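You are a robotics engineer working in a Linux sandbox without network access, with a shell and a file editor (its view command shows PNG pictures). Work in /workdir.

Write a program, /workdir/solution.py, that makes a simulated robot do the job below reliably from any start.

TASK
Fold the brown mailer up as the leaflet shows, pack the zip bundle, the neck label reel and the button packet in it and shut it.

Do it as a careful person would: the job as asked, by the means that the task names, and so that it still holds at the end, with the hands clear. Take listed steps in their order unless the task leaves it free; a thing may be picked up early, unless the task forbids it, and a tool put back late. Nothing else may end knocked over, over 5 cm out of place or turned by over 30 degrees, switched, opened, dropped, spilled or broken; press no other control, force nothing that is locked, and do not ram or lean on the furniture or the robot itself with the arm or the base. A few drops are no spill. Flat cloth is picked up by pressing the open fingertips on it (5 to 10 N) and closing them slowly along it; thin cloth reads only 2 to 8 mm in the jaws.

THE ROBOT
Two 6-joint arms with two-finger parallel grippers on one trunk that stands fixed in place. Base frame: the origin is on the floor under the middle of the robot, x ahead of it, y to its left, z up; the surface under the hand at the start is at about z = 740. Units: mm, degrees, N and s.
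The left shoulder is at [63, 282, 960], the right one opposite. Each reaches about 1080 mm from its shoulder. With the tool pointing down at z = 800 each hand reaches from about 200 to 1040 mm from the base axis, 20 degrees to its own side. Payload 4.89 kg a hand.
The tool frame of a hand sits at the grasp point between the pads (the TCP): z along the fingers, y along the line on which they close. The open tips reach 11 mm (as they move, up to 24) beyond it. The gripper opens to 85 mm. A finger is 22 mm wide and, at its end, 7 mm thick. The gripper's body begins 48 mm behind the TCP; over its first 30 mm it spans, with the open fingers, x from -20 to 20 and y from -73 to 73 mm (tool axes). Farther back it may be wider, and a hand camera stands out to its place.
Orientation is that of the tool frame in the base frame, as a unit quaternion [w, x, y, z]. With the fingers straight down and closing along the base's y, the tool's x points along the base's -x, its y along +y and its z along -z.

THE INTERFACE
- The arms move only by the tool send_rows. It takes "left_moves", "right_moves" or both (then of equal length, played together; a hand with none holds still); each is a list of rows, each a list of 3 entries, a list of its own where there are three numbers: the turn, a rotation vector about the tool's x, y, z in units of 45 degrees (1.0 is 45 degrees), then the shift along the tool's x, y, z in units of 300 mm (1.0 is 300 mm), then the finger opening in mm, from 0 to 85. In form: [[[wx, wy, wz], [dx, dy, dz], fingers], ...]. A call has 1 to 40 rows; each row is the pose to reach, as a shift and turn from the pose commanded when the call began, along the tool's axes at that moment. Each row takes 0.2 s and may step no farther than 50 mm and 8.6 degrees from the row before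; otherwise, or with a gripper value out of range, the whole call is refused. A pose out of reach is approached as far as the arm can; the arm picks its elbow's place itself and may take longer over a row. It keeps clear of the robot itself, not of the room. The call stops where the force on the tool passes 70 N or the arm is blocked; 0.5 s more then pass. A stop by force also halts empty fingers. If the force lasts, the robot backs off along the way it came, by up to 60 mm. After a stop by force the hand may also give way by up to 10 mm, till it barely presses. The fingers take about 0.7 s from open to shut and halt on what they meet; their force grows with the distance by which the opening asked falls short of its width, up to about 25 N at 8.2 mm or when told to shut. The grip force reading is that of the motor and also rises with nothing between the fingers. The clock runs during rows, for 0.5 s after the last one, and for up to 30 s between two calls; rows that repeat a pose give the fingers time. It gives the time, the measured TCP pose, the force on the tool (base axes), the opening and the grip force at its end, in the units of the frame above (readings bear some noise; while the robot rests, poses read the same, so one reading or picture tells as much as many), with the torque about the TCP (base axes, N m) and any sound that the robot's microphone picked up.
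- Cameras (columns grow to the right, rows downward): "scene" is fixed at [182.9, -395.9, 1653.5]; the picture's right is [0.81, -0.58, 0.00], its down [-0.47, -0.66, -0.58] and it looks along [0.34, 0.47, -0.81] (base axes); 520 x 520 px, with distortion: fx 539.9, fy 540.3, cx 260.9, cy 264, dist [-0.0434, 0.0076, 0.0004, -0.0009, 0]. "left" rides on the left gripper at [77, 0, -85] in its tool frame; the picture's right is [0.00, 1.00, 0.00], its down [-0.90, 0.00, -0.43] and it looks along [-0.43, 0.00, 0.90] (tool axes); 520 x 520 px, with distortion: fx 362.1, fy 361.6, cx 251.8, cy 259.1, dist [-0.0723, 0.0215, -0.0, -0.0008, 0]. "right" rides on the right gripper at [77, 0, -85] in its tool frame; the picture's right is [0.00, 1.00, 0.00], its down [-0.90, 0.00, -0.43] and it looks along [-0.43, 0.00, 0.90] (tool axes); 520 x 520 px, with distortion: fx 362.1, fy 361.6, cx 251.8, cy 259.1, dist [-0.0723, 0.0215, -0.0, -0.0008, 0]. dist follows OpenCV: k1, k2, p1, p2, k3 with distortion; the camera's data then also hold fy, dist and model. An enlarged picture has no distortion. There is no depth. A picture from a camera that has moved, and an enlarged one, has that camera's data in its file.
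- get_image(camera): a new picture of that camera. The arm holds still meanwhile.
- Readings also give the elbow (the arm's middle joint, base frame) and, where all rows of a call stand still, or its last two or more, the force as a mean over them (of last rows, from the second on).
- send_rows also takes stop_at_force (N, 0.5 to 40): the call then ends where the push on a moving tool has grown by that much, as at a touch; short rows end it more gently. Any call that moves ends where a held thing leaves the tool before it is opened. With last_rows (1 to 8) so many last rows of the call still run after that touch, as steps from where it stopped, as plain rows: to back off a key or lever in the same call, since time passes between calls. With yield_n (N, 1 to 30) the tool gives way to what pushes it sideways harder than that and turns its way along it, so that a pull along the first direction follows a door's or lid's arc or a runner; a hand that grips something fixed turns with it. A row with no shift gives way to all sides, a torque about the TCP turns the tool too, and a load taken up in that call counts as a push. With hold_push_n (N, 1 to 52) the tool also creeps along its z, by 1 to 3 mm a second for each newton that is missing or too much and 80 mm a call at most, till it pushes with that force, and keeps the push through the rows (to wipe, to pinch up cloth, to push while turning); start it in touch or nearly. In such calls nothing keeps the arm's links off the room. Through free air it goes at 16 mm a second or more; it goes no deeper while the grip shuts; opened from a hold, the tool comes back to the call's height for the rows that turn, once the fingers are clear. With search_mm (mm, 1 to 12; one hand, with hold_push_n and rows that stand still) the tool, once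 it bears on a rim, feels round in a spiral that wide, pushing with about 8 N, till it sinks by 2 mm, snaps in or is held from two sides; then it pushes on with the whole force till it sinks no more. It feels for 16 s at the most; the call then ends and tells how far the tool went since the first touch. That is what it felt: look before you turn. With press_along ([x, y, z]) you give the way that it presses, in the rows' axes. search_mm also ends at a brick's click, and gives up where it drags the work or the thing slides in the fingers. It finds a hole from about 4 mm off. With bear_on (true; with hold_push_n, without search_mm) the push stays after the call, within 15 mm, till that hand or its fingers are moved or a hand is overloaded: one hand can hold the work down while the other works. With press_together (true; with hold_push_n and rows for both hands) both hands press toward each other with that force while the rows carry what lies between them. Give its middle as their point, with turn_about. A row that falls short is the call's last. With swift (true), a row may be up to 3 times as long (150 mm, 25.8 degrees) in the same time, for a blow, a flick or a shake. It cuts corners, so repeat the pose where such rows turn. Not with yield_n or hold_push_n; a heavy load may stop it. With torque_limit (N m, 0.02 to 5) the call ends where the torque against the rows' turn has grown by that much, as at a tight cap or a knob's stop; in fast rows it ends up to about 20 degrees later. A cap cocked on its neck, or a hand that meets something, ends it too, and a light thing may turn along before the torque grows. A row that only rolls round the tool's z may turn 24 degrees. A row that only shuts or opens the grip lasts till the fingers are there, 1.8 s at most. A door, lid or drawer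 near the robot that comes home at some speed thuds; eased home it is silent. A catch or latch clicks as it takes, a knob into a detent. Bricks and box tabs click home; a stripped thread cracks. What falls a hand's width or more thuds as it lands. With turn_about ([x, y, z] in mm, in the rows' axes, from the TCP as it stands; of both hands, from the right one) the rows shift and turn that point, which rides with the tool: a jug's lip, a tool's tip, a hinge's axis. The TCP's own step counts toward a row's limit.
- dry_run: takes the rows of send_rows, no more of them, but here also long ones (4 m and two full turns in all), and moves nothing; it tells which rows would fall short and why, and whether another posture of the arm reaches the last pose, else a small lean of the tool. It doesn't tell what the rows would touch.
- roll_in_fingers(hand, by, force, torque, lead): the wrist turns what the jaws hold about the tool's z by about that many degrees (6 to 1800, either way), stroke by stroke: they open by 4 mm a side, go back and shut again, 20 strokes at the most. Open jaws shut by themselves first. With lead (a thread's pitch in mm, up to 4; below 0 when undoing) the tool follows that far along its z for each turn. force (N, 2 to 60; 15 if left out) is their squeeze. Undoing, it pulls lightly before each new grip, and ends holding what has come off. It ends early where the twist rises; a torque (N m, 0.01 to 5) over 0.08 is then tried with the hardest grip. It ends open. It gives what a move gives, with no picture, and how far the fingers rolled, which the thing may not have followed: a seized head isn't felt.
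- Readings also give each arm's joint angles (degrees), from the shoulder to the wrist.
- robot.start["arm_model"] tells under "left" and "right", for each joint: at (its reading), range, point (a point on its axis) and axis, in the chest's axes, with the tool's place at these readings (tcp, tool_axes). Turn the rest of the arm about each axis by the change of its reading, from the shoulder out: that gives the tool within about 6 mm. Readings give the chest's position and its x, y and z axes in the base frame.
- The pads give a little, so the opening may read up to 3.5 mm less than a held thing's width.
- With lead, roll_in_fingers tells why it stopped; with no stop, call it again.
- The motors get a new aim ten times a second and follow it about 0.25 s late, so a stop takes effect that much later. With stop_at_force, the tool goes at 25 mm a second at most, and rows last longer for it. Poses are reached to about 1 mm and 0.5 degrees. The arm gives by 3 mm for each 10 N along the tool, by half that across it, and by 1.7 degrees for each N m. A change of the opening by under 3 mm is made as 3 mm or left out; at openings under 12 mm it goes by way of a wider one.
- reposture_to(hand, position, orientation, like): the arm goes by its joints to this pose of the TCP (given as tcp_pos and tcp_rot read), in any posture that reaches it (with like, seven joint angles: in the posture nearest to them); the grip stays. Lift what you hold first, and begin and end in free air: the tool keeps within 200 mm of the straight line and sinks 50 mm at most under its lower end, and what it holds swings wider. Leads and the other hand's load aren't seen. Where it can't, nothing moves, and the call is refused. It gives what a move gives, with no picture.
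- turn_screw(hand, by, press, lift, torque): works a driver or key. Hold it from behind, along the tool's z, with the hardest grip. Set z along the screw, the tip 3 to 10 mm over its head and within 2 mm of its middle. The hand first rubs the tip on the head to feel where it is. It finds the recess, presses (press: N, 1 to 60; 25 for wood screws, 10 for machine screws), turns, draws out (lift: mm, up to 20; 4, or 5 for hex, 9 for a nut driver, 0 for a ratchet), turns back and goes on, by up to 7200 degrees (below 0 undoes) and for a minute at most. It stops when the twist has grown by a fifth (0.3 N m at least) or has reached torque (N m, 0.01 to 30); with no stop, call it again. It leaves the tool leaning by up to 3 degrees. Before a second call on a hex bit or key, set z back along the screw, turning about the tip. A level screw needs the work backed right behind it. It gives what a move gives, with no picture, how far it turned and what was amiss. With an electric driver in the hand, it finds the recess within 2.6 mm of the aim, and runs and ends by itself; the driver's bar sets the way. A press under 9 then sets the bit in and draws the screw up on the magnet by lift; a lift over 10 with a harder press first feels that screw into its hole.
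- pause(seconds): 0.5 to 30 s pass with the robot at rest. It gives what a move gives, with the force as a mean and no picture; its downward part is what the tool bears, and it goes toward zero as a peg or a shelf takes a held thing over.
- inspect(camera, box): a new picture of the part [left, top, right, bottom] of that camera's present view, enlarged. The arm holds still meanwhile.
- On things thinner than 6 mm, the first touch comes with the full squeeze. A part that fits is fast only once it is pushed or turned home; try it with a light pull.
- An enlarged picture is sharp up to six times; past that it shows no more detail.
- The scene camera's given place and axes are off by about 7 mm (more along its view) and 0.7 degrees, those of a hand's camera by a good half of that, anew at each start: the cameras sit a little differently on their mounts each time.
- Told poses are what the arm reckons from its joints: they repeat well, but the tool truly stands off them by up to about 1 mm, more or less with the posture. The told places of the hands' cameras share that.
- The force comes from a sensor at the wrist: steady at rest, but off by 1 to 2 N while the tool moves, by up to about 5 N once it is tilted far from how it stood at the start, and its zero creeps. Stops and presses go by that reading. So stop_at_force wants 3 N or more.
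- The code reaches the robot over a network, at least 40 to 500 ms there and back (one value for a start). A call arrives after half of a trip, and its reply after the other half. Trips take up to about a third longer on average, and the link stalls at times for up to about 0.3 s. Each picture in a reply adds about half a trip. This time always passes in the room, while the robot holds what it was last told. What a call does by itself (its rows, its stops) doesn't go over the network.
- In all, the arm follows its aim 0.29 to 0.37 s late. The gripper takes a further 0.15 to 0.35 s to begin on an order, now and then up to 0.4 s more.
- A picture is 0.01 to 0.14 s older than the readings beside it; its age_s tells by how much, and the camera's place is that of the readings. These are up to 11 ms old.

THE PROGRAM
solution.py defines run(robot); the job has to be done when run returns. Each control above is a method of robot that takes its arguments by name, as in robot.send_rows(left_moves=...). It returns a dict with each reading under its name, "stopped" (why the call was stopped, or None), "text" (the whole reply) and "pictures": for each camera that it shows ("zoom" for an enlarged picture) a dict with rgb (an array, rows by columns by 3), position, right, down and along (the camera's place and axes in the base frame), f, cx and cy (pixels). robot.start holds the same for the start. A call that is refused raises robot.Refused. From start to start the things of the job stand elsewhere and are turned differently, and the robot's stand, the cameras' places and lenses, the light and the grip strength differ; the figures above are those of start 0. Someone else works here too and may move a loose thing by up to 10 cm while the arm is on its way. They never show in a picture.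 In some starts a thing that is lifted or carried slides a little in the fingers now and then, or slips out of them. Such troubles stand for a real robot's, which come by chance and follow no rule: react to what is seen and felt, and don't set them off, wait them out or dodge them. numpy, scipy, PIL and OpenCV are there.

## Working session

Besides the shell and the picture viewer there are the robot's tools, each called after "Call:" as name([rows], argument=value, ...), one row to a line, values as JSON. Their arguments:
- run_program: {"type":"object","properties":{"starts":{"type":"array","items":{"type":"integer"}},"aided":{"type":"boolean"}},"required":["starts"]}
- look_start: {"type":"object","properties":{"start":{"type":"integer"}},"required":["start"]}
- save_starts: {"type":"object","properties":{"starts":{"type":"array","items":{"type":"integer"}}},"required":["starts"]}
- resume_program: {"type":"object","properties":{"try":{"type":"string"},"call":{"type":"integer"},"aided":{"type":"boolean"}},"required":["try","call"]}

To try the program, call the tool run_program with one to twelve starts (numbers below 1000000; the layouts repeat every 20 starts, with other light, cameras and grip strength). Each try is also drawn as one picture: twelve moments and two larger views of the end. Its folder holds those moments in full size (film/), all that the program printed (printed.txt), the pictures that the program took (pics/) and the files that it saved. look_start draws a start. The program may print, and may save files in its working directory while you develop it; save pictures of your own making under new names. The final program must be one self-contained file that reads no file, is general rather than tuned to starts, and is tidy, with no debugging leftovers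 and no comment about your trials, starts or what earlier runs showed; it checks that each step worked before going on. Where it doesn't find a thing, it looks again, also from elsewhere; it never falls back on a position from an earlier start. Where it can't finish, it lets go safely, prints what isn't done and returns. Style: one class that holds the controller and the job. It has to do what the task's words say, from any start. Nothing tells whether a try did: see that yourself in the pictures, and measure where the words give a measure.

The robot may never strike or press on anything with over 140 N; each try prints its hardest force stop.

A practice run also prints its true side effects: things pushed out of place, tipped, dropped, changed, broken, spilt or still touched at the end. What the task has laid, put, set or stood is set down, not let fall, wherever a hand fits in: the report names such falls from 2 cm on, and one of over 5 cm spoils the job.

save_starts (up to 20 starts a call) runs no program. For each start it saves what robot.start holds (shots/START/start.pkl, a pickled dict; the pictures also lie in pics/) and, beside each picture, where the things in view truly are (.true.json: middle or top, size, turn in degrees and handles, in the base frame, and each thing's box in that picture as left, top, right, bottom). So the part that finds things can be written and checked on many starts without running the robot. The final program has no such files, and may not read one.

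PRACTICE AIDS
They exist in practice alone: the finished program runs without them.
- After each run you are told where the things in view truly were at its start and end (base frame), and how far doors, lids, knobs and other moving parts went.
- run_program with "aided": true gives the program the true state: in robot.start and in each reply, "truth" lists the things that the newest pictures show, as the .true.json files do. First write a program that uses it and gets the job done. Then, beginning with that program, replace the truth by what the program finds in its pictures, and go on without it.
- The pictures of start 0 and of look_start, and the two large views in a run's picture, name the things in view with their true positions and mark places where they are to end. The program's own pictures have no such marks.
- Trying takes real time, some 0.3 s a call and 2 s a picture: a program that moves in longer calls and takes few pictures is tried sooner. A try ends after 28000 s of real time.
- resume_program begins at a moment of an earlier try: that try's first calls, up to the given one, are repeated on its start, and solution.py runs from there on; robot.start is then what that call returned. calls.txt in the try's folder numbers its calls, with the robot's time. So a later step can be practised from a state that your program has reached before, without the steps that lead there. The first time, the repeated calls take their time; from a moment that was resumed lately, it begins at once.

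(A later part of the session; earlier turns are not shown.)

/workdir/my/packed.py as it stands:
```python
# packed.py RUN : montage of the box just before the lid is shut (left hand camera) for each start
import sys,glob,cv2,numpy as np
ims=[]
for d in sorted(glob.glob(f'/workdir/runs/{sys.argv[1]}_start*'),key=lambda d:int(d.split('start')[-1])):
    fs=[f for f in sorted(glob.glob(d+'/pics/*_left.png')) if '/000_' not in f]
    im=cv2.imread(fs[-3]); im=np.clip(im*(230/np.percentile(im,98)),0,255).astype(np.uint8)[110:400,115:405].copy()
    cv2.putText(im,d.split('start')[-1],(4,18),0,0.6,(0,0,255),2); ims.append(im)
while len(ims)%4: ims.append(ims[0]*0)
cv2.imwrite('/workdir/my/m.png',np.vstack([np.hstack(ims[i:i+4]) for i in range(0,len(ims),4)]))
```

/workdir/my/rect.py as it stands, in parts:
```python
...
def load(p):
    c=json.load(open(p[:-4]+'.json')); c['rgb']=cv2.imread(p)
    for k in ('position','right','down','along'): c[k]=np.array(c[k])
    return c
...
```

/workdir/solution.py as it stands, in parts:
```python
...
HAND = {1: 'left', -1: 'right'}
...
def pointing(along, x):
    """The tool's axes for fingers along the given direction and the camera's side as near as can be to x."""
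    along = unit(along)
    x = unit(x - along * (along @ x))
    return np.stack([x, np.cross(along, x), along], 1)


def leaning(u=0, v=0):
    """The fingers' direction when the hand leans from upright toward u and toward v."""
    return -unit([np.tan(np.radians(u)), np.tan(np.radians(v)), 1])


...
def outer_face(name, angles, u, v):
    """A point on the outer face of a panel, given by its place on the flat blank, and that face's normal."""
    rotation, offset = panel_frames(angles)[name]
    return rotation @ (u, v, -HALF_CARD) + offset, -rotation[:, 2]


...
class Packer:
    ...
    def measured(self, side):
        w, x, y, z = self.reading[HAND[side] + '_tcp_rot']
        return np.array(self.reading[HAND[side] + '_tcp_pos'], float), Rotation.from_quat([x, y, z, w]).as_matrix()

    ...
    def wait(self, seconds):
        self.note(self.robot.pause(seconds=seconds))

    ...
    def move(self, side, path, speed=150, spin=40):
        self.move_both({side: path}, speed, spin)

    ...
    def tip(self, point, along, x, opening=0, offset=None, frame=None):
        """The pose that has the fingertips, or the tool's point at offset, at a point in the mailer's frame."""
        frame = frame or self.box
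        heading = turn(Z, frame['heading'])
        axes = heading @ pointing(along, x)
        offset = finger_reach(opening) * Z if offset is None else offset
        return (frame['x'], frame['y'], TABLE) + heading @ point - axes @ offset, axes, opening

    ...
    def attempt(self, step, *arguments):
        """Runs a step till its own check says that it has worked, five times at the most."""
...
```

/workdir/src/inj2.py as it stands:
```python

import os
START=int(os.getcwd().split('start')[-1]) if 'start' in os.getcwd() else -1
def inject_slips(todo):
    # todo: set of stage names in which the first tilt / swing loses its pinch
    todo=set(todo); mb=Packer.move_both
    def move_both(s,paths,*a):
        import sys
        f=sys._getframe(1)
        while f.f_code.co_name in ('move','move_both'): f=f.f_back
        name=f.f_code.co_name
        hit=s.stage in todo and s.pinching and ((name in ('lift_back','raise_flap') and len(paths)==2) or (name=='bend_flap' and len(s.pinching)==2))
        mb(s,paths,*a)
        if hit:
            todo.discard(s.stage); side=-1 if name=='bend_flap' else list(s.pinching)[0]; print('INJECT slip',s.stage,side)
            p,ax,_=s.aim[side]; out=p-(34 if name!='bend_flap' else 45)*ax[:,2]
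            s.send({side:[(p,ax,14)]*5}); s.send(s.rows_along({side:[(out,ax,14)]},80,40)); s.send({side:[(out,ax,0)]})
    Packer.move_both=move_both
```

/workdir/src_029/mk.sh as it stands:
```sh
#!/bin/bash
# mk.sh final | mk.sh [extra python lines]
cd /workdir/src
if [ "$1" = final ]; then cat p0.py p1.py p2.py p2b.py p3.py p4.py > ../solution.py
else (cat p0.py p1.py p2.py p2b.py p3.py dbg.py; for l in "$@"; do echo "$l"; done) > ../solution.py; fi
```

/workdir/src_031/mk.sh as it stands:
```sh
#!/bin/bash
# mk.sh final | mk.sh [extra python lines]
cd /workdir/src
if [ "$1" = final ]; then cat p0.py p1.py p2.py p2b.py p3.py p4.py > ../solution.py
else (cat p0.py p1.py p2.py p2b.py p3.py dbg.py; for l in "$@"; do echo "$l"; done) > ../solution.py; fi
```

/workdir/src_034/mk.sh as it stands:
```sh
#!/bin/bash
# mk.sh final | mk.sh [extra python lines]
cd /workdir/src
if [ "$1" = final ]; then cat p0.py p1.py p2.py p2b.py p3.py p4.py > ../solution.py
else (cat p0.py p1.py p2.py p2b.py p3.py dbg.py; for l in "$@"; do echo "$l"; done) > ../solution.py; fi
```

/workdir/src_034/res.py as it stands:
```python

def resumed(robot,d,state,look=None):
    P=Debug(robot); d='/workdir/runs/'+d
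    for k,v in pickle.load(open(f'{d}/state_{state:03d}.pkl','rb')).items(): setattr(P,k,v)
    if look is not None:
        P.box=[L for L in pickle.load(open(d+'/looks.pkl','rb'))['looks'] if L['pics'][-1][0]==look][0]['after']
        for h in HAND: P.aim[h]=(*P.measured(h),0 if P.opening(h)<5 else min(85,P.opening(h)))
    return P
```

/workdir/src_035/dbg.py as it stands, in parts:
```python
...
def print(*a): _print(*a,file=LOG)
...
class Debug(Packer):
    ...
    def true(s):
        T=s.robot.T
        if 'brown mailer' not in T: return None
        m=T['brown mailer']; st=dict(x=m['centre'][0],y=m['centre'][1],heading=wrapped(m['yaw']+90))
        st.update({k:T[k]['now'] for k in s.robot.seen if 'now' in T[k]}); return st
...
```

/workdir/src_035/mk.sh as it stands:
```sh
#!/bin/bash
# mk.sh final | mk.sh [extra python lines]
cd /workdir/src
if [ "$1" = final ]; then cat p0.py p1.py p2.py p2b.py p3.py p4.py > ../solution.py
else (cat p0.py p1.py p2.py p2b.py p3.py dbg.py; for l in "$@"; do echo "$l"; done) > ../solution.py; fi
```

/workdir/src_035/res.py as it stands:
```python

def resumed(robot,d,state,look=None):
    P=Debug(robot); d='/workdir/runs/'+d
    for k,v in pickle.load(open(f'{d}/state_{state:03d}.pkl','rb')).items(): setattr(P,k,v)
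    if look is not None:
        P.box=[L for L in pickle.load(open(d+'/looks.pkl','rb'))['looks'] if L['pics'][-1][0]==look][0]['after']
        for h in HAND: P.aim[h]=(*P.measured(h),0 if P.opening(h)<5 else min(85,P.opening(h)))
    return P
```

```bash
cd /workdir/src; ls ../runs/039_start88/*.pkl | tr '\n' ' '; grep -n "^==" ../runs/039_start88/log.txt; sed -n '/== raise_front/,/== lift_back/p' ../runs/039_start88/log.txt | cut -c1-170 | tail -12
sed -i "s/out=p-(34 if name!='bend_flap' else 45)\*ax\[:,2\]/out=p-(90 if s.stage=='close_side 1' else 34 if name!='bend_flap' else 45)*ax[:,2]/" inj2.py; grep -n "out=p" inj2.py
```

```text
../runs/039_start88/looks.pkl ../runs/039_start88/state_006.pkl ../runs/039_start88/state_029.pkl ../runs/039_start88/state_060.pkl ../runs/039_start88/state_076.pkl ../runs/039_start88/state_087.pkl 4:== make_room t=6 call 6 edge 400.0
29:== raise_front t=46 call 29 edge 400.0
58:== lift_back t=124 call 60 edge 400.0
75:== raise_back t=168 call 76 edge 400.0
86:== close_side 1 t=210 call 87 edge 400.0
  #49 press_down:281 |l p[29.  5. 37.] e[ 1.1 -1.3  1. ] F[-0.  1.  0.] o0.0 c[-0.1  0.6] z2 h0 
  #50 press_down:282 |l p[29.  5. 28.] e[ 1.  -1.2 14.7] F[-0.  0.  3.] o0.0 c[-0.1  0.6] z1 h0  STOP touch
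  #51 press_down:284 |l p[29.  6. 27.] e[ 1.5 -1.1 -1.4] F[-10.   4.  45.] o0.0 c[-0.1  0.6] z1 h0 
  #52 raise_front:825 |r p[-148.  -38.    7.] e[-1.   1.7  2. ] F[-0. -0.  1.] o0.0 c[-0.1  0.6] z1 h0 
  #53 raise_front:827 |r p[-26. -39.  61.] e[-2.3  0.7  3.2] F[-5. -2.  6.] o0.0 c[-0.1  0.6] z1 h0 f=138 lfe=-6 rfe=-6
  #55 raise_front:830 |r p[-108.  -39.   71.] e[0.1 1.3 1.2] F[ 1. -0.  1.] o0.0 c[-0.1  0.6] z1 h0 f=82
  #56 raise_front:831 |r p[-108. -189.  190.] e[0.2 1.1 0.1] F[ 0. -0.  1.] o0.0 c[-0.1  0.6] z1 h0 f=82
  #57 stop_pressing:289 |l p[ 28.   5. 123.] e[ -1.4  -0.1 -16.5] F[ 0.  1. -0.] o0.0 c[-0.1  0.6] z1 h0 f=82
  #58 stand_back:307 |l p[ 12. 141. 319.] e[ 0.3  0.4 -0.7] F[-0.  0. -0.] o85.2 |r p[  19. -140.  320.] e[ 0.5 -0.2 -0.1] F[-0. -0.  0.] o85.2 c[-0.1  0.6] z1 h0 f=82
LOOK #60 raise_front [497.8   1.3  -1.5] f=83 lO=-3 lT=3 rT=2 (481 0.99) ERR [ 0.8 -0.7 -0.5] lT+3
RESULT raise_front True
== lift_back t=124 call 60 edge 400.0
16:            p,ax,_=s.aim[side]; out=p-(90 if s.stage=='close_side 1' else 34 if name!='bend_flap' else 45)*ax[:,2]
```

```bash
cd /workdir/src; cat > exp40.py <<'E'
def run(robot):
    t=robot.start['time']
    try:
        if t<150:
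            P=resumed(robot,'039_start88',29)
            for h in HAND: P.aim[h]=(*P.measured(h),0)
            P.box=pickle.load(open('/workdir/runs/039_start88/state_060.pkl','rb'))['box']
            def push(angle, lean=28):
                along = leaning(-lean, 0)
                inward = np.sign(pointing(along, -V)[0, 1])
                if angle >= 74:
                    point, _ = outer_face('front', {'front': angle}, -113, -40)
                    return P.tip(point, along, -V, 0, (0, 4.8 * inward, 23.8))
                point, _ = outer_face('front', {'front': angle}, -125, -40)
                return P.tip(point, along, -V, 0, (0, 11 * inward, 7.8))
            P.wait(30)
            P.move(-1,[push(a) for a in (130,119,108,97,86,75,70)],100); P.wait(2); print('after 48 s',P.true()['front'])
            P.move(-1,[push(a) for a in (80,90,100,110,120,131,142)],55); P.wait(30); P.wait(30)
            P.move(-1,[push(a) for a in (130,119,108,97,86,75,70)],100); P.wait(2); print('after 108 s',P.true()['front'])
        else:
            P=resumed(robot,'039_start88',87); inject_slips(['close_side 1'])
            print('DONE',P.attempt(P.close_side,1))
    except Exception: print(traceback.format_exc())
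E
./mk.sh "$(cat res.py)" "$(cat inj2.py)" "$(cat exp40.py)"; python3 -c "import ast;ast.parse(open('/workdir/solution.py').read());print('ok')"
```

```text
ok
```

Call:
resume_program(try="039_start88", call=54, aided=true)

```text
start 88: the program ran to its end; ended at 219 s after 8 calls; force stops 0; side effects: trims box is still touched; picture: runs/040_start88/film.png
truly, at the start (base frame, mm): brown mailer middle [579.0, 92.0, 741.0], turned -127.0 degrees; zip bundle middle [529.0, 411.0, 748.0], turned -176.0 degrees; brown mailer inside top [582.0, 89.0, 743.0], turned -127.0 degrees; neck label reel middle [477.0, -245.0, 748.0], turned -92.0 degrees; button packet middle [694.0, -198.0, 748.0], turned 103.0 degrees; brown mailer left front ear middle [576.0, 236.0, 741.0], turned to -0.0 degrees (shut 90.0, open 0.0); brown mailer left inner wall middle [702.0, 257.0, 741.0], turned to 0.0 degrees (shut 90.0, open 0.0); brown mailer left wall top middle [679.0, 226.0, 741.0], turned to 0.0 degrees (shut 90.0, open 0.0); brown mailer left outer wall middle [656.0, 195.0, 741.0], turned to -0.0 degrees (shut 90.0, open 0.0); brown mailer front wall middle [507.0, 145.0, 741.0], turned to 0.0 degrees (shut 90.0, open 0.0); brown mailer left back ear middle [717.0, 130.0, 741.0], turned to 0.0 degrees (shut 90.0, open 0.0); brown mailer right lid wing middle [655.0, -101.0, 741.0], turned to 0.0 degrees (shut 90.0, open 0.0); brown mailer back wall middle [650.0, 38.0, 741.0], turned to -0.0 degrees (shut 90.0, open 0.0); brown mailer left lid wing middle [785.0, 72.0, 741.0], turned to 0.0 degrees (shut 90.0, open 0.0); brown mailer right back ear middle [581.0, -52.0, 741.0], turned to 0.0 degrees (shut 90.0, open 0.0); brown mailer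 tuck flap middle [788.0, -65.0, 741.0], turned to -0.0 degrees (shut 90.0, open 0.0)
truly, at the end (base frame, mm): brown mailer middle [499.0, 1.0, 741.0], turned -91.0 degrees; zip bundle middle [529.0, 411.0, 748.0], turned -176.0 degrees; brown mailer inside top [503.0, 1.0, 743.0], turned -91.0 degrees; neck label reel middle [499.0, -391.0, 748.0], turned -57.0 degrees; button packet middle [699.0, -390.0, 748.0], turned 90.0 degrees; brown mailer front wall middle [442.0, 3.0, 777.0], turned to 84.6 degrees (shut 90.0, open 0.0); brown mailer back wall middle [589.0, 0.0, 741.0], turned to 0.0 degrees (shut 90.0, open 0.0); brown mailer right front ear middle [439.0, -111.0, 775.0], turned to -0.9 degrees (shut 90.0, open 0.0); brown mailer left back ear middle [589.0, 113.0, 742.0], turned to 0.0 degrees (shut 90.0, open 0.0); brown mailer left outer wall middle [502.0, 130.0, 741.0], turned to 0.0 degrees (shut 90.0, open 0.0); brown mailer right back ear middle [584.0, -114.0, 742.0], turned to 0.0 degrees (shut 90.0, open 0.0); brown mailer right outer wall middle [496.0, -127.0, 741.0], turned to 0.0 degrees (shut 90.0, open 0.0); brown mailer left front ear middle [444.0, 117.0, 775.0], turned to -0.9 degrees (shut 90.0, open 0.0); brown mailer lid middle [676.0, -2.0, 741.0], turned to -0.0 degrees (shut 90.0, open 0.0); brown mailer left wall top middle [503.0, 169.0, 742.0], turned to 0.2 degrees (shut 90.0, open 0.0); brown mailer right wall top middle [495.0, -166.0, 742.0], turned to 0.2 degrees (shut 90.0, open 0.0)
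truly, parts that move: brown mailer left front ear turns from 90 (shut) to 0 (open) degrees: -0 at the start, -14.1 to -0 on the way, -0.9 at the end; brown mailer left inner wall turns from 90 (shut) to 0 (open) degrees: 0 at the start, 0 to 0.1 on the way, 0.1 at the end; brown mailer left wall top turns from 90 (shut) to 0 (open) degrees: 0 at the start, 0 to 0.2 on the way, 0.2 at the end; brown mailer left outer wall turns from 90 (shut) to 0 (open) degrees: -0 at the start, -0 to -0 on the way, 0 at the end; brown mailer front wall turns from 90 (shut) to 0 (open) degrees: 0 at the start, 0 to 141.8 on the way, 84.6 at the end; brown mailer left back ear turns from 90 (shut) to 0 (open) degrees: 0 at the start, 0 to 0 on the way, 0 at the end; brown mailer right lid wing turns from 90 (shut) to 0 (open) degrees: 0 at the start, 0 to 0 on the way, 0 at the end; brown mailer back wall turns from 90 (shut) to 0 (open) degrees: -0 at the start, -0 to -0 on the way, 0 at the end
```

Call:
resume_program(try="039_start88", call=87, aided=true)

```text
start 88: the program ran to its end; ended at 371 s after 75 calls; force stops 0; side effects: none; picture: runs/041_start88/film.png
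truly, at the start (base frame, mm): brown mailer middle [579.0, 92.0, 741.0], turned -127.0 degrees; zip bundle middle [529.0, 411.0, 748.0], turned -176.0 degrees; brown mailer inside top [582.0, 89.0, 743.0], turned -127.0 degrees; neck label reel middle [477.0, -245.0, 748.0], turned -92.0 degrees; button packet middle [694.0, -198.0, 748.0], turned 103.0 degrees; brown mailer left front ear middle [576.0, 236.0, 741.0], turned to -0.0 degrees (shut 90.0, open 0.0); brown mailer left inner wall middle [702.0, 257.0, 741.0], turned to 0.0 degrees (shut 90.0, open 0.0); brown mailer left wall top middle [679.0, 226.0, 741.0], turned to 0.0 degrees (shut 90.0, open 0.0); brown mailer left outer wall middle [656.0, 195.0, 741.0], turned to -0.0 degrees (shut 90.0, open 0.0); brown mailer front wall middle [507.0, 145.0, 741.0], turned to 0.0 degrees (shut 90.0, open 0.0); brown mailer left back ear middle [717.0, 130.0, 741.0], turned to 0.0 degrees (shut 90.0, open 0.0); brown mailer right lid wing middle [655.0, -101.0, 741.0], turned to 0.0 degrees (shut 90.0, open 0.0); brown mailer back wall middle [650.0, 38.0, 741.0], turned to -0.0 degrees (shut 90.0, open 0.0); brown mailer left lid wing middle [785.0, 72.0, 741.0], turned to 0.0 degrees (shut 90.0, open 0.0); brown mailer right back ear middle [581.0, -52.0, 741.0], turned to 0.0 degrees (shut 90.0, open 0.0); brown mailer tuck flap middle [788.0, -65.0, 741.0], turned to -0.0 degrees (shut 90.0, open 0.0)
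truly, at the end (base frame, mm): brown mailer middle [521.0, 0.0, 741.0], turned -90.0 degrees; zip bundle middle [529.0, 411.0, 748.0], turned -176.0 degrees; brown mailer inside top [525.0, 0.0, 743.0], turned -90.0 degrees; neck label reel middle [499.0, -391.0, 748.0], turned -57.0 degrees; button packet middle [699.0, -390.0, 748.0], turned 90.0 degrees; brown mailer tuck flap middle [584.0, 0.0, 949.0], turned to 0.2 degrees (shut 90.0, open 0.0); brown mailer left lid wing middle [581.0, 108.0, 864.0], turned to 1.2 degrees (shut 90.0, open 0.0); brown mailer right lid wing middle [580.0, -109.0, 864.0], turned to 0.0 degrees (shut 90.0, open 0.0); brown mailer lid middle [580.0, 0.0, 865.0], turned to 0.1 degrees (shut 90.0, open 0.0); brown mailer left wall top middle [521.0, 90.0, 812.0], turned to 91.4 degrees (shut 90.0, open 0.0); brown mailer left outer wall middle [521.0, 93.0, 777.0], turned to 89.6 degrees (shut 90.0, open 0.0); brown mailer left inner wall middle [521.0, 86.0, 777.0], turned to 88.0 degrees (shut 90.0, open 0.0); brown mailer left back ear middle [553.0, 90.0, 777.0], turned to 89.5 degrees (shut 90.0, open 0.0); brown mailer right back ear middle [576.0, -114.0, 776.0], turned to -0.1 degrees (shut 90.0, open 0.0); brown mailer left front ear middle [490.0, 90.0, 776.0], turned to 89.5 degrees (shut 90.0, open 0.0); brown mailer right front ear middle [465.0, -114.0, 776.0], turned to -0.9 degrees (shut 90.0, open 0.0)
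truly, parts that move: brown mailer left front ear turns from 90 (shut) to 0 (open) degrees: -0 at the start, -7.4 to 145 on the way, 89.5 at the end; brown mailer left inner wall turns from 90 (shut) to 0 (open) degrees: 0 at the start, 0 to 105.3 on the way, 88 at the end; brown mailer left wall top turns from 90 (shut) to 0 (open) degrees: 0 at the start, -0.4 to 91.4 on the way, 91.4 at the end; brown mailer left outer wall turns from 90 (shut) to 0 (open) degrees: -0 at the start, -0 to 90.5 on the way, 89.6 at the end; brown mailer front wall turns from 90 (shut) to 0 (open) degrees: 0 at the start, 0 to 138.7 on the way, 83.1 at the end; brown mailer left back ear turns from 90 (shut) to 0 (open) degrees: 0 at the start, -4.5 to 145.8 on the way, 89.5 at the end; brown mailer right lid wing turns from 90 (shut) to 0 (open) degrees: 0 at the start, 0 to 0 on the way, 0 at the end; brown mailer back wall turns from 90 (shut) to 0 (open) degrees: -0 at the start, -0 to 87.4 on the way, 87.4 at the end
```

```bash
cd /workdir; cp final_next.py solution.py; cat runs/040_start88/log.txt | cut -c1-170; echo; sed -n '/INJECT/,$p' runs/041_start88/log.txt | cut -c1-190 | head -70; tail -3 runs/041_start88/log.txt | cut -c1-200
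```

```text
  #2 run:1377 |r p[-92. -40.  68.] e[ 0.8  0.1 -1.8] F[ 1. -0.  1.] o0.0 c[0.2 0.7] z1 h0 f=82
after 48 s 82.5
  #4 run:1378 |r p[-25. -40.  57.] e[-1.1 -0.  -0.3] F[-8. -2.  6.] o0.0 c[0.2 0.7] z1 h0 f=141 lfe=-11 rfe=-11
  #7 run:1379 |r p[-92. -40.  68.] e[ 1.4  0.  -1.6] F[ 1. -0.  1.] o0.0 c[ 1.2 -0.2] z1 h0 f=85
after 108 s 84.6

INJECT slip close_side 1 -1
  #25 raise_flap:997 |r p[  61. -107.   65.] e[-0.7  0.1  0.5] F[-3. -0.  0.] o14.0 c[-1.5 -5.6] z1 h-2 f=82 b=75
  #26 raise_flap:997 |r p[  66. -194.   85.] e[-1.2  0.1  0.2] F[-3. -0.  0.] o14.0 c[-2.5 -5.6] z1 h-2 b=75
  #27 raise_flap:997 |r p[  66. -194.   85.] e[-1.1  0.1  0.3] F[-3. -1.  0.] o0.0 c[-2.5 -5.6] z1 h-2 b=75
  #28 raise_flap:998 |l p[-12. 239.  24.] e[-0.4  0.5  0.8] F[1. 4. 3.] o0.0 c[ -0.5 -13.6] z1 h-2 lfe=83 lbe=83
Setback: the card slipped out of the right hand
  #29 let_go:322 |l p[-12. 239.  24.] e[-0.  -0.1 -0.2] F[1. 2. 2.] o0.0 c[ -0.5 -13.6] z2 h-2 lfe=83 lbe=83
  #30 let_go:323 |l p[-12. 290.  99.] e[ 0.2 -0.3 -1.1] F[ 1.  2. -0.] o0.0 c[ -0.5 -13.6] z1 h-2 b=75
  #31 let_go:322 |r p[  66. -194.   85.] e[-0.  -0.1  0. ] F[-2. -1.  0.] o0.0 c[ -0.5 -13.6] z1 h-2 b=75
  #32 let_go:323 |r p[  70. -273.  117.] e[ 0.1 -0.3 -0.2] F[-3. -1.  0.] o0.0 c[ -0.5 -13.6] z1 h-2 lfe=83
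  #33 stand_back:307 |l p[ 15. 139. 320.] e[-0.9 -1.1 -0.3] F[-0. -0. -0.] o85.2 |r p[  14. -140.  320.] e[-0.1  0.3  0. ] F[-0. -0. -0.] o85.2 c[ -0.5 -13.6] z1 h-2 b=75 lfe=83 lbe=83
  #34 stand_back:307 |l p[ 15. 140. 321.] e[-0.3 -0.1  0.7] F[-0. -0. -1.] o85.2 |r p[  15. -140.  320.] e[ 0.1  0.3 -0.3] F[-1. -0. -0.] o85.2 c[ -0.5 -13.6] z1 h-2 b=75 lfe=83 lbe=83
LOOK #36 close_side 1 [520.2 -12.7  -2. ] f=82 b=74 lfe=86 lbe=85 lW=2 lO=-3 lT=3 rfe=-2 rT=2 (462 0.99) ERR [0.2 0.3 0. ] lfe+3
GOODS {}
  #37 pinch:847 |r p[ 68. -98.  49.] e[ 0.   0.3 -0.3] F[-3. -2.  1.] o39.6 c[-0.2 -0.3] z1 h-0 f=82 b=75 lbe=83
  #38 pinch:848 |r p[ 68. -98.  49.] e[-0.2  0.4 -0.4] F[-3. -2.  1.] o2.8 c[-0.2 -0.3] z2 h-0 f=82 b=74 lbe=83
  #39 close_side:1057 |r p[ 60. -83.  51.] e[0.3 0.2 1.6] F[-2. -2.  5.] o2.8 c[-0.6 12.7] z2 h2 f=82 b=87 lbe=83
  #40 stand_back:307 |l p[ 15. 140. 321.] e[0.1 0.5 0.7] F[ 0. -0. -0.] o85.2 c[0. 0.] z2 h0 f=82 b=87 lbe=83
LOOK #41 close_side 1 [521.5   0.5  -0.1] f=82 b=87 lfe=86 lbe=85 lW=2 lO=-2 rfe=-3 rT=2 (197 0.99) ERR [ 1.5  0.5 -0.1] 
  #42 close_side:1072 |l p[ 60. 203. 166.] e[ 0.1 -0.2  0.4] F[-0.  2.  0.] o0.0 c[-1.5 -0.5] z2 h0 f=82 b=87 lbe=83
  #43 raise_flap:996 |l p[ 60. 214. 200.] e[-0.4  0.5 -0.1] F[ 1.  1. -1.] o0.0 c[-1.5 -0.5] z2 h0 f=82 b=87
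  #44 raise_flap:997 |r p[  61. -106.   65.] e[0.1 0.5 0.1] F[-3. -1.  0.] o2.8 |l p[-13. 280.  83.] e[-1.1 -0.4  0.3] F[1. 1. 0.] o0.0 c[-0.5 -1.5] z25 h0 f=82 b=77 rO=2
  #45 raise_flap:998 |l p[-13. 238.  23.] e[-0.8  0.1  0. ] F[-1.  7.  0.] o0.0 c[-0.5 -5.5] z23 h0 b=77 lT=2 lI=2 rO=2
  #46 raise_flap:999 |r p[ 55. -99.  51.] e[-0.  -0.2  1.6] F[-2. -2.  4.] o2.8 c[-1.5 -0.5] z1 h0 b=87 lO=10 lT=6 lI=5
  #47 raise_flap:1000 |l p[-12. 120. 127.] e[ 0.2 -0.9  1. ] F[-0.  2.  0.] o50.0 c[-1.5 -0.5] z2 h0 b=87 lfe=90 lbe=90 lO=90 lT=7 lI=7
  #48 raise_flap:1003 |l p[-12.  82.  92.] e[ 0.2 -0.9  1.6] F[1. 1. 3.] o44.8 c[-1.5 -0.5] z1 h0 b=87 lfe=90 lbe=90 lO=90 lT=68 lI=14
  #49 close_side:1080 |l p[-12.  81.  86.] e[ 0.1 -0.3  1.5] F[1. 0. 3.] o42.0 c[-1.5 -0.5] z1 h0 b=87 lfe=90 lbe=90 lO=90 lT=72 lI=26
  #50 close_side:1080 |l p[-13.  79.  79.] e[-0.5 -0.   1.8] F[0. 1. 3.] o42.0 c[-1.5 -0.5] z1 h0 b=87 lfe=90 lbe=90 lO=90 lT=76 lI=38
  #51 close_side:1080 |l p[-12.  78.  70.] e[ 0.2 -0.1  1.7] F[-0. -0.  3.] o36.0 c[-1.5 -0.5] z1 h0 f=82 b=87 lfe=90 lbe=90 lO=90 lT=79 lI=53
  #52 close_side:1080 |l p[-12.  78.  58.] e[-0.  -0.6  1.3] F[0. 0. 1.] o32.4 c[-1.5 -0.5] z1 h0 f=82 b=87 lfe=90 lbe=90 lO=90 lT=81 lI=67
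  #53 latch_wall:1025 |l p[-12.  72.  44.] e[ 0.1 -1.   0.9] F[-0. -0.  1.] o44.4 c[-1.5 -0.5] z1 h0 f=83 b=87 lfe=90 lbe=90 lO=90 lT=82 lI=63
  #54 latch_wall:1027 |l p[-12.  73.  34.] e[0.5 0.3 4.6] F[-1.  5. 11.] o45.2 c[-1.5 -0.5] z1 h0 f=83 b=87 lfe=91 lbe=93 lO=90 lT=84 lI=67
  #55 latch_wall:1027 |l p[-12.  78.  34.] e[ 0.5 -0.1  3.7] F[0. 1. 7.] o32.4 c[-1.5 -1.5] z1 h0 f=83 b=87 lfe=91 lbe=92 lO=90 lT=86 lI=74
  #56 latch_wall:1027 |l p[-11.  81.  34.] e[ 0.6 -1.3  2.8] F[-1. -1.  5.] o24.8 c[-1.5 -1.5] z1 h0 f=83 b=87 lfe=90 lbe=90 lO=90 lT=84 lI=82
  #57 latch_wall:1027 |l p[-12.  86.  32.] e[-0.1 -0.6  0.5] F[-0.  0. -0.] o17.2 c[-1.5 -0.5] z2 h0 f=83 b=87 lfe=90 lbe=90 lO=90 lT=74 lI=105 STOP stopped in row 2 (left hand): the held th
  #58 latch_wall:1027 |l p[-12.  87.  32.] e[ 0.3  0.2 -0.2] F[-0. -0. -0.] o17.2 c[-0.5 -0.5] z2 h0 f=83 b=87 lfe=90 lbe=90 lO=90 lT=74 lI=105
  #59 latch_wall:1027 |l p[-12.  90.  32.] e[-0.3  0.1  0.1] F[-0. -2. -0.] o11.6 c[-0.5 -0.5] z2 h0 f=83 b=87 lfe=90 lbe=90 lO=90 lT=74 lI=105
  #60 latch_wall:1027 |l p[-12.  90.  32.] e[0.2 0.1 0.4] F[-1. -3. -0.] o9.2 c[-0.5 -0.5] z2 h0 f=83 b=87 lfe=90 lbe=90 lO=90 lT=75 lI=105
  #61 latch_wall:1030 |l p[-12.  90.  31.] e[-0.3  0.1 -0.5] F[ 1. -2. -0.] o9.2 c[-1.5  0.5] z2 h0 f=83 b=87 lfe=90 lbe=90 lO=90 lT=78 lI=103
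  #62 latch_wall:1031 |l p[-12.  90.  31.] e[-0.2 -0.  -0.5] F[ 0. -1. -0.] o26.0 c[-0.5 -0.5] z2 h0 f=83 b=87 lfe=90 lbe=90 lO=90 lT=78 lI=102
  #63 latch_wall:1032 |l p[-12.  90. 116.] e[0.1 0.2 0.5] F[-0. -0. -1.] o26.0 c[-0.5 -0.5] z2 h0 b=87 lfe=90 lbe=90 lO=90 lT=78 lI=102
  #64 latch_wall:1033 |l p[-12.  90. 117.] e[0.2 0.1 0.6] F[ 0. -0. -1.] o0.0 c[-0.5 -0.5] z2 h0 b=87 lfe=90 lbe=90 lO=90 lT=78 lI=102
  #65 latch_wall:1034 |l p[-12.  90. 106.] e[ 0.1 -0.3  0.4] F[-0. -1. -0.] o0.0 c[-0.5 -0.5] z2 h0 b=87 lfe=90 lbe=90 lO=90 lT=78 lI=102
  #66 latch_wall:1036 |l p[-12.  89.  98.] e[ 0.4  0.1 13.9] F[-1. -0.  2.] o0.0 c[-0.5 -0.5] z2 h0 b=87 lfe=90 lbe=90 lO=90 lT=88 lI=92 STOP touch heard: click, click
  #67 latch_wall:1036 |l p[-11.  89.  97.] e[ 0.6 -0.5 13.5] F[-0.  0.  1.] o0.0 c[-0.5 -0.5] z2 h0 b=87 lfe=90 lbe=90 lO=90 lT=90 lI=89 STOP touch
  #68 latch_wall:1036 |l p[-11.  89.  97.] e[ 0.8  0.  13.5] F[-1.  0.  2.] o0.0 c[-0.5 -0.5] z2 h0 b=87 lfe=90 lbe=90 lO=90 lT=91 lI=88 STOP touch
  #69 latch_wall:1037 |l p[-12.  89. 141.] e[ 0.  -0.6 -1.1] F[-0.  0. -1.] o0.0 c[-0.5 -0.5] z2 h0 b=87 lfe=90 lbe=90 lO=90 lT=91 lI=88
  #70 latch_wall:1038 |l p[-37. 150. 171.] e[-0.2  0.1 -0.9] F[ 0. -0. -0.] o0.0 c[-0.5 -0.5] z2 h0 b=87 lfe=90 lT=91
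  #71 close_side:1085 |r p[ 55. -99.  51.] e[ 0.1 -0.4  1.7] F[-2. -1.  1.] o38.0 c[-0.5 -0.5] z1 h0 b=87 lfe=90 lT=91
  #72 close_side:1086 |r p[  55. -189.   85.] e[-0.7 -1.   0.7] F[-3. -1.  1.] o38.0 c[-0.5 -0.5] z1 h0 lfe=90 lO=90 lT=91 lI=88
  #73 stand_back:307 |l p[ 15. 139. 320.] e[ 0.4 -0.9 -0.5] F[-0. -0. -1.] o85.2 |r p[  15. -142.  321.] e[ 0.2 -1.7  1.1] F[-0. -0.  0.] o85.2 c[-0.5 -0.5] z1 h0 lfe=90 lbe=90 lO=90 lT=91 l
LOOK #75 close_side 1 [521.7  -0.5  -0.6] f=88 b=87 lfe=90 lbe=90 lW=2 lO=89 lT=90 rT=3 (364 0.98) ERR [ 0.7 -0.5 -0.6] 
RESULT close_side 1 True
DONE True
LOOK #75 close_side 1 [521.7  -0.5  -0.6] f=88 b=87 lfe=90 lbe=90 lW=2 lO=89 lT=90 rT=3 (364 0.98) ERR [ 0.7 -0.5 -0.6] 
RESULT close_side 1 True
DONE True
```

```bash
cd /workdir/src; ./mk.sh final; cd ..; cmp solution.py final_next.py && echo "final build in place"; wc -l solution.py; grep -c "INJECT\|pickle\|Debug\|truth" solution.py
```

```text
final build in place
1260 solution.py
0
```

Call:
run_program(starts=[100,103,104,107,108,109,110,112,113,115,117,118])

```text
start 100: the program ran to its end; ended at 707 s after 322 calls; force stops 0; side effects: none; picture: runs/042_start100/film.png
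truly, at the start (base frame, mm): brown mailer middle [533.0, 40.0, 741.0], turned -79.0 degrees; zip bundle middle [602.0, 370.0, 748.0], turned -114.0 degrees; brown mailer inside top [537.0, 41.0, 743.0], turned -79.0 degrees; neck label reel middle [576.0, -384.0, 748.0], turned 61.0 degrees; button packet middle [453.0, -226.0, 748.0], turned 0.0 degrees; brown mailer left lid wing middle [686.0, 181.0, 741.0], turned to 0.0 degrees (shut 90.0, open 0.0); brown mailer left back ear middle [597.0, 169.0, 741.0], turned to 0.0 degrees (shut 90.0, open 0.0); brown mailer right inner wall middle [573.0, -162.0, 741.0], turned to 0.0 degrees (shut 90.0, open 0.0); brown mailer right wall top middle [566.0, -125.0, 741.0], turned to 0.0 degrees (shut 90.0, open 0.0); brown mailer left wall top middle [501.0, 205.0, 741.0], turned to 0.0 degrees (shut 90.0, open 0.0); brown mailer left inner wall middle [493.0, 242.0, 741.0], turned to 0.0 degrees (shut 90.0, open 0.0); brown mailer left outer wall middle [508.0, 167.0, 741.0], turned to -0.0 degrees (shut 90.0, open 0.0); brown mailer lid middle [707.0, 74.0, 741.0], turned to -0.0 degrees (shut 90.0, open 0.0); brown mailer back wall middle [621.0, 57.0, 741.0], turned to -0.0 degrees (shut 90.0, open 0.0); brown mailer right outer wall middle [558.0, -86.0, 741.0], turned to -0.0 degrees (shut 90.0, open 0.0); brown mailer tuck flap middle [790.0, 91.0, 741.0], turned to -0.0 degrees (shut 90.0, open 0.0)
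truly, at the end (base frame, mm): brown mailer right wall top middle [497.0, -90.0, 812.0], turned to 93.0 degrees (shut 90.0, open 0.0); brown mailer left wall top middle [497.0, 90.0, 812.0], turned to 92.9 degrees (shut 90.0, open 0.0); brown mailer right lid wing middle [499.0, -82.0, 784.0], turned to 90.0 degrees (shut 90.0, open 0.0); brown mailer left lid wing middle [499.0, 82.0, 784.0], turned to 90.3 degrees (shut 90.0, open 0.0); brown mailer lid middle [497.0, 0.0, 810.0], turned to 91.4 degrees (shut 90.0, open 0.0); brown mailer right outer wall middle [497.0, -93.0, 777.0], turned to 89.6 degrees (shut 90.0, open 0.0); brown mailer left outer wall middle [497.0, 94.0, 777.0], turned to 89.6 degrees (shut 90.0, open 0.0); brown mailer right inner wall middle [497.0, -86.0, 777.0], turned to 86.4 degrees (shut 90.0, open 0.0); brown mailer left inner wall middle [497.0, 87.0, 777.0], turned to 86.5 degrees (shut 90.0, open 0.0); brown mailer back wall middle [550.0, 0.0, 777.0], turned to 91.1 degrees (shut 90.0, open 0.0); brown mailer front wall middle [443.0, 0.0, 777.0], turned to 89.3 degrees (shut 90.0, open 0.0); brown mailer tuck flap middle [446.0, 0.0, 776.0], turned to 88.2 degrees (shut 90.0, open 0.0)
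truly, parts that move: brown mailer left lid wing turns from 90 (shut) to 0 (open) degrees: 0 at the start, 0 to 157.2 on the way, 90.3 at the end; brown mailer left back ear turns from 90 (shut) to 0 (open) degrees: 0 at the start, -4.5 to 145.3 on the way, 89.5 at the end; brown mailer right inner wall turns from 90 (shut) to 0 (open) degrees: 0 at the start, 0 to 109.6 on the way, 86.4 at the end; brown mailer right wall top turns from 90 (shut) to 0 (open) degrees: 0 at the start, 0 to 99.7 on the way, 93 at the end; brown mailer left wall top turns from 90 (shut) to 0 (open) degrees: 0 at the start, -0.3 to 93.1 on the way, 92.9 at the end; brown mailer left inner wall turns from 90 (shut) to 0 (open) degrees: 0 at the start, 0 to 109.9 on the way, 86.5 at the end; brown mailer left outer wall turns from 90 (shut) to 0 (open) degrees: -0 at the start, -0 to 90.4 on the way, 89.6 at the end; brown mailer lid turns from 90 (shut) to 0 (open) degrees: -0 at the start, -2.3 to 91.5 on the way, 91.4 at the end
The mailer is packed and shut.

start 103: the program ran to its end; ended at 610 s after 268 calls; force stops 0; side effects: none; picture: runs/042_start103/film.png
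truly, at the start (base frame, mm): brown mailer middle [581.0, 27.0, 741.0], turned -97.0 degrees; zip bundle middle [717.0, 321.0, 748.0], turned -153.0 degrees; brown mailer inside top [585.0, 27.0, 743.0], turned -97.0 degrees; neck label reel middle [536.0, -265.0, 748.0], turned -2.0 degrees; button packet middle [698.0, -345.0, 748.0], turned 25.0 degrees; brown mailer left wall top middle [602.0, 194.0, 741.0], turned to 0.0 degrees (shut 90.0, open 0.0); brown mailer left inner wall middle [607.0, 232.0, 741.0], turned to 0.0 degrees (shut 90.0, open 0.0); brown mailer left outer wall middle [597.0, 155.0, 741.0], turned to -0.0 degrees (shut 90.0, open 0.0); brown mailer left front ear middle [508.0, 152.0, 741.0], turned to -0.0 degrees (shut 90.0, open 0.0); brown mailer left back ear middle [683.0, 129.0, 741.0], turned to 0.0 degrees (shut 90.0, open 0.0); brown mailer front wall middle [492.0, 39.0, 741.0], turned to 0.0 degrees (shut 90.0, open 0.0); brown mailer back wall middle [670.0, 16.0, 741.0], turned to -0.0 degrees (shut 90.0, open 0.0); brown mailer left lid wing middle [770.0, 112.0, 741.0], turned to 0.0 degrees (shut 90.0, open 0.0); brown mailer right inner wall middle [554.0, -177.0, 741.0], turned to 0.0 degrees (shut 90.0, open 0.0); brown mailer right wall top middle [559.0, -139.0, 741.0], turned to 0.0 degrees (shut 90.0, open 0.0); brown mailer lid middle [757.0, 4.0, 741.0], turned to -0.0 degrees (shut 90.0, open 0.0)
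truly, at the end (base frame, mm): brown mailer middle [555.0, 0.0, 741.0], turned -90.0 degrees; zip bundle middle [728.0, 390.0, 748.0], turned 180.0 degrees; brown mailer inside top [559.0, 0.0, 743.0], turned -90.0 degrees; neck label reel middle [530.0, -390.0, 748.0], turned 30.0 degrees; button packet middle [698.0, -345.0, 748.0], turned 25.0 degrees; brown mailer tuck flap middle [649.0, 0.0, 945.0], turned to -0.7 degrees (shut 90.0, open 0.0); brown mailer left lid wing middle [633.0, 108.0, 862.0], turned to -1.3 degrees (shut 90.0, open 0.0); brown mailer right lid wing middle [632.0, -109.0, 862.0], turned to 0.0 degrees (shut 90.0, open 0.0); brown mailer lid middle [632.0, 0.0, 863.0], turned to -0.4 degrees (shut 90.0, open 0.0); brown mailer left inner wall middle [555.0, 104.0, 814.0], turned to 73.8 degrees (shut 90.0, open 0.0); brown mailer left wall top middle [555.0, 137.0, 801.0], turned to 38.4 degrees (shut 90.0, open 0.0); brown mailer left back ear middle [592.0, 92.0, 779.0], turned to 84.4 degrees (shut 90.0, open 0.0); brown mailer left front ear middle [509.0, 91.0, 782.0], turned to 85.5 degrees (shut 90.0, open 0.0); brown mailer right back ear middle [615.0, -114.0, 775.0], turned to -0.1 degrees (shut 90.0, open 0.0); brown mailer left outer wall middle [555.0, 115.0, 769.0], turned to 51.6 degrees (shut 90.0, open 0.0); brown mailer right front ear middle [487.0, -114.0, 773.0], turned to -0.7 degrees (shut 90.0, open 0.0)
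truly, parts that move: brown mailer left wall top turns from 90 (shut) to 0 (open) degrees: 0 at the start, 0 to 75.2 on the way, 38.4 at the end; brown mailer left inner wall turns from 90 (shut) to 0 (open) degrees: 0 at the start, 0 to 123 on the way, 73.8 at the end; brown mailer left outer wall turns from 90 (shut) to 0 (open) degrees: -0 at the start, -0.2 to 90.5 on the way, 51.6 at the end; brown mailer left front ear turns from 90 (shut) to 0 (open) degrees: -0 at the start, -9.4 to 149.5 on the way, 85.5 at the end; brown mailer left back ear turns from 90 (shut) to 0 (open) degrees: 0 at the start, -4.3 to 146.3 on the way, 84.4 at the end; brown mailer front wall turns from 90 (shut) to 0 (open) degrees: 0 at the start, 0 to 139.6 on the way, 66.3 at the end; brown mailer back wall turns from 90 (shut) to 0 (open) degrees: -0 at the start, -0 to 87.5 on the way, 79.3 at the end; brown mailer left lid wing turns from 90 (shut) to 0 (open) degrees: 0 at the start, -1.4 to 1.3 on the way, -1.3 at the end
Not done: closing the left side, closing the right side, packing the zip bundle, packing the neck label reel, packing the button packet, bending the tuck flap, folding the right wing, folding the left wing, shutting the lid

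start 104: the program ran to its end; ended at 673 s after 333 calls; force stops 0; side effects: none; picture: runs/042_start104/film.png
truly, at the start (base frame, mm): brown mailer middle [472.0, 32.0, 741.0], turned -112.0 degrees; zip bundle middle [427.0, 469.0, 748.0], turned 140.0 degrees; brown mailer inside top [476.0, 30.0, 743.0], turned -112.0 degrees; neck label reel middle [634.0, -310.0, 748.0], turned -9.0 degrees; button packet middle [392.0, -299.0, 748.0], turned -48.0 degrees; brown mailer left inner wall middle [549.0, 223.0, 741.0], turned to 0.0 degrees (shut 90.0, open 0.0); brown mailer left wall top middle [534.0, 187.0, 741.0], turned to 0.0 degrees (shut 90.0, open 0.0); brown mailer left outer wall middle [520.0, 151.0, 741.0], turned to -0.0 degrees (shut 90.0, open 0.0); brown mailer left back ear middle [596.0, 105.0, 741.0], turned to 0.0 degrees (shut 90.0, open 0.0); brown mailer left front ear middle [433.0, 170.0, 741.0], turned to -0.0 degrees (shut 90.0, open 0.0); brown mailer left lid wing middle [677.0, 66.0, 741.0], turned to 0.0 degrees (shut 90.0, open 0.0); mailer leaflet middle [879.0, 132.0, 873.0], turned -85.0 degrees; brown mailer right lid wing middle [596.0, -135.0, 741.0], turned to 0.0 degrees (shut 90.0, open 0.0); brown mailer back wall middle [555.0, -2.0, 741.0], turned to -0.0 degrees (shut 90.0, open 0.0); brown mailer front wall middle [389.0, 65.0, 741.0], turned to 0.0 degrees (shut 90.0, open 0.0); brown mailer lid middle [637.0, -34.0, 741.0], turned to -0.0 degrees (shut 90.0, open 0.0)
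truly, at the end (base frame, mm): brown mailer right wall top middle [448.0, -91.0, 812.0], turned to 92.8 degrees (shut 90.0, open 0.0); brown mailer left wall top middle [448.0, 89.0, 812.0], turned to 92.8 degrees (shut 90.0, open 0.0); brown mailer right lid wing middle [450.0, -83.0, 784.0], turned to 89.8 degrees (shut 90.0, open 0.0); brown mailer left lid wing middle [449.0, 81.0, 784.0], turned to 89.4 degrees (shut 90.0, open 0.0); brown mailer lid middle [448.0, -1.0, 810.0], turned to 91.4 degrees (shut 90.0, open 0.0); brown mailer right outer wall middle [448.0, -95.0, 777.0], turned to 89.6 degrees (shut 90.0, open 0.0); brown mailer left outer wall middle [448.0, 92.0, 777.0], turned to 89.6 degrees (shut 90.0, open 0.0); brown mailer right inner wall middle [448.0, -88.0, 777.0], turned to 86.7 degrees (shut 90.0, open 0.0); brown mailer left inner wall middle [448.0, 85.0, 777.0], turned to 86.6 degrees (shut 90.0, open 0.0); brown mailer back wall middle [501.0, -1.0, 777.0], turned to 91.1 degrees (shut 90.0, open 0.0); brown mailer front wall middle [393.0, -1.0, 777.0], turned to 89.3 degrees (shut 90.0, open 0.0); brown mailer tuck flap middle [396.0, -1.0, 776.0], turned to 88.2 degrees (shut 90.0, open 0.0)
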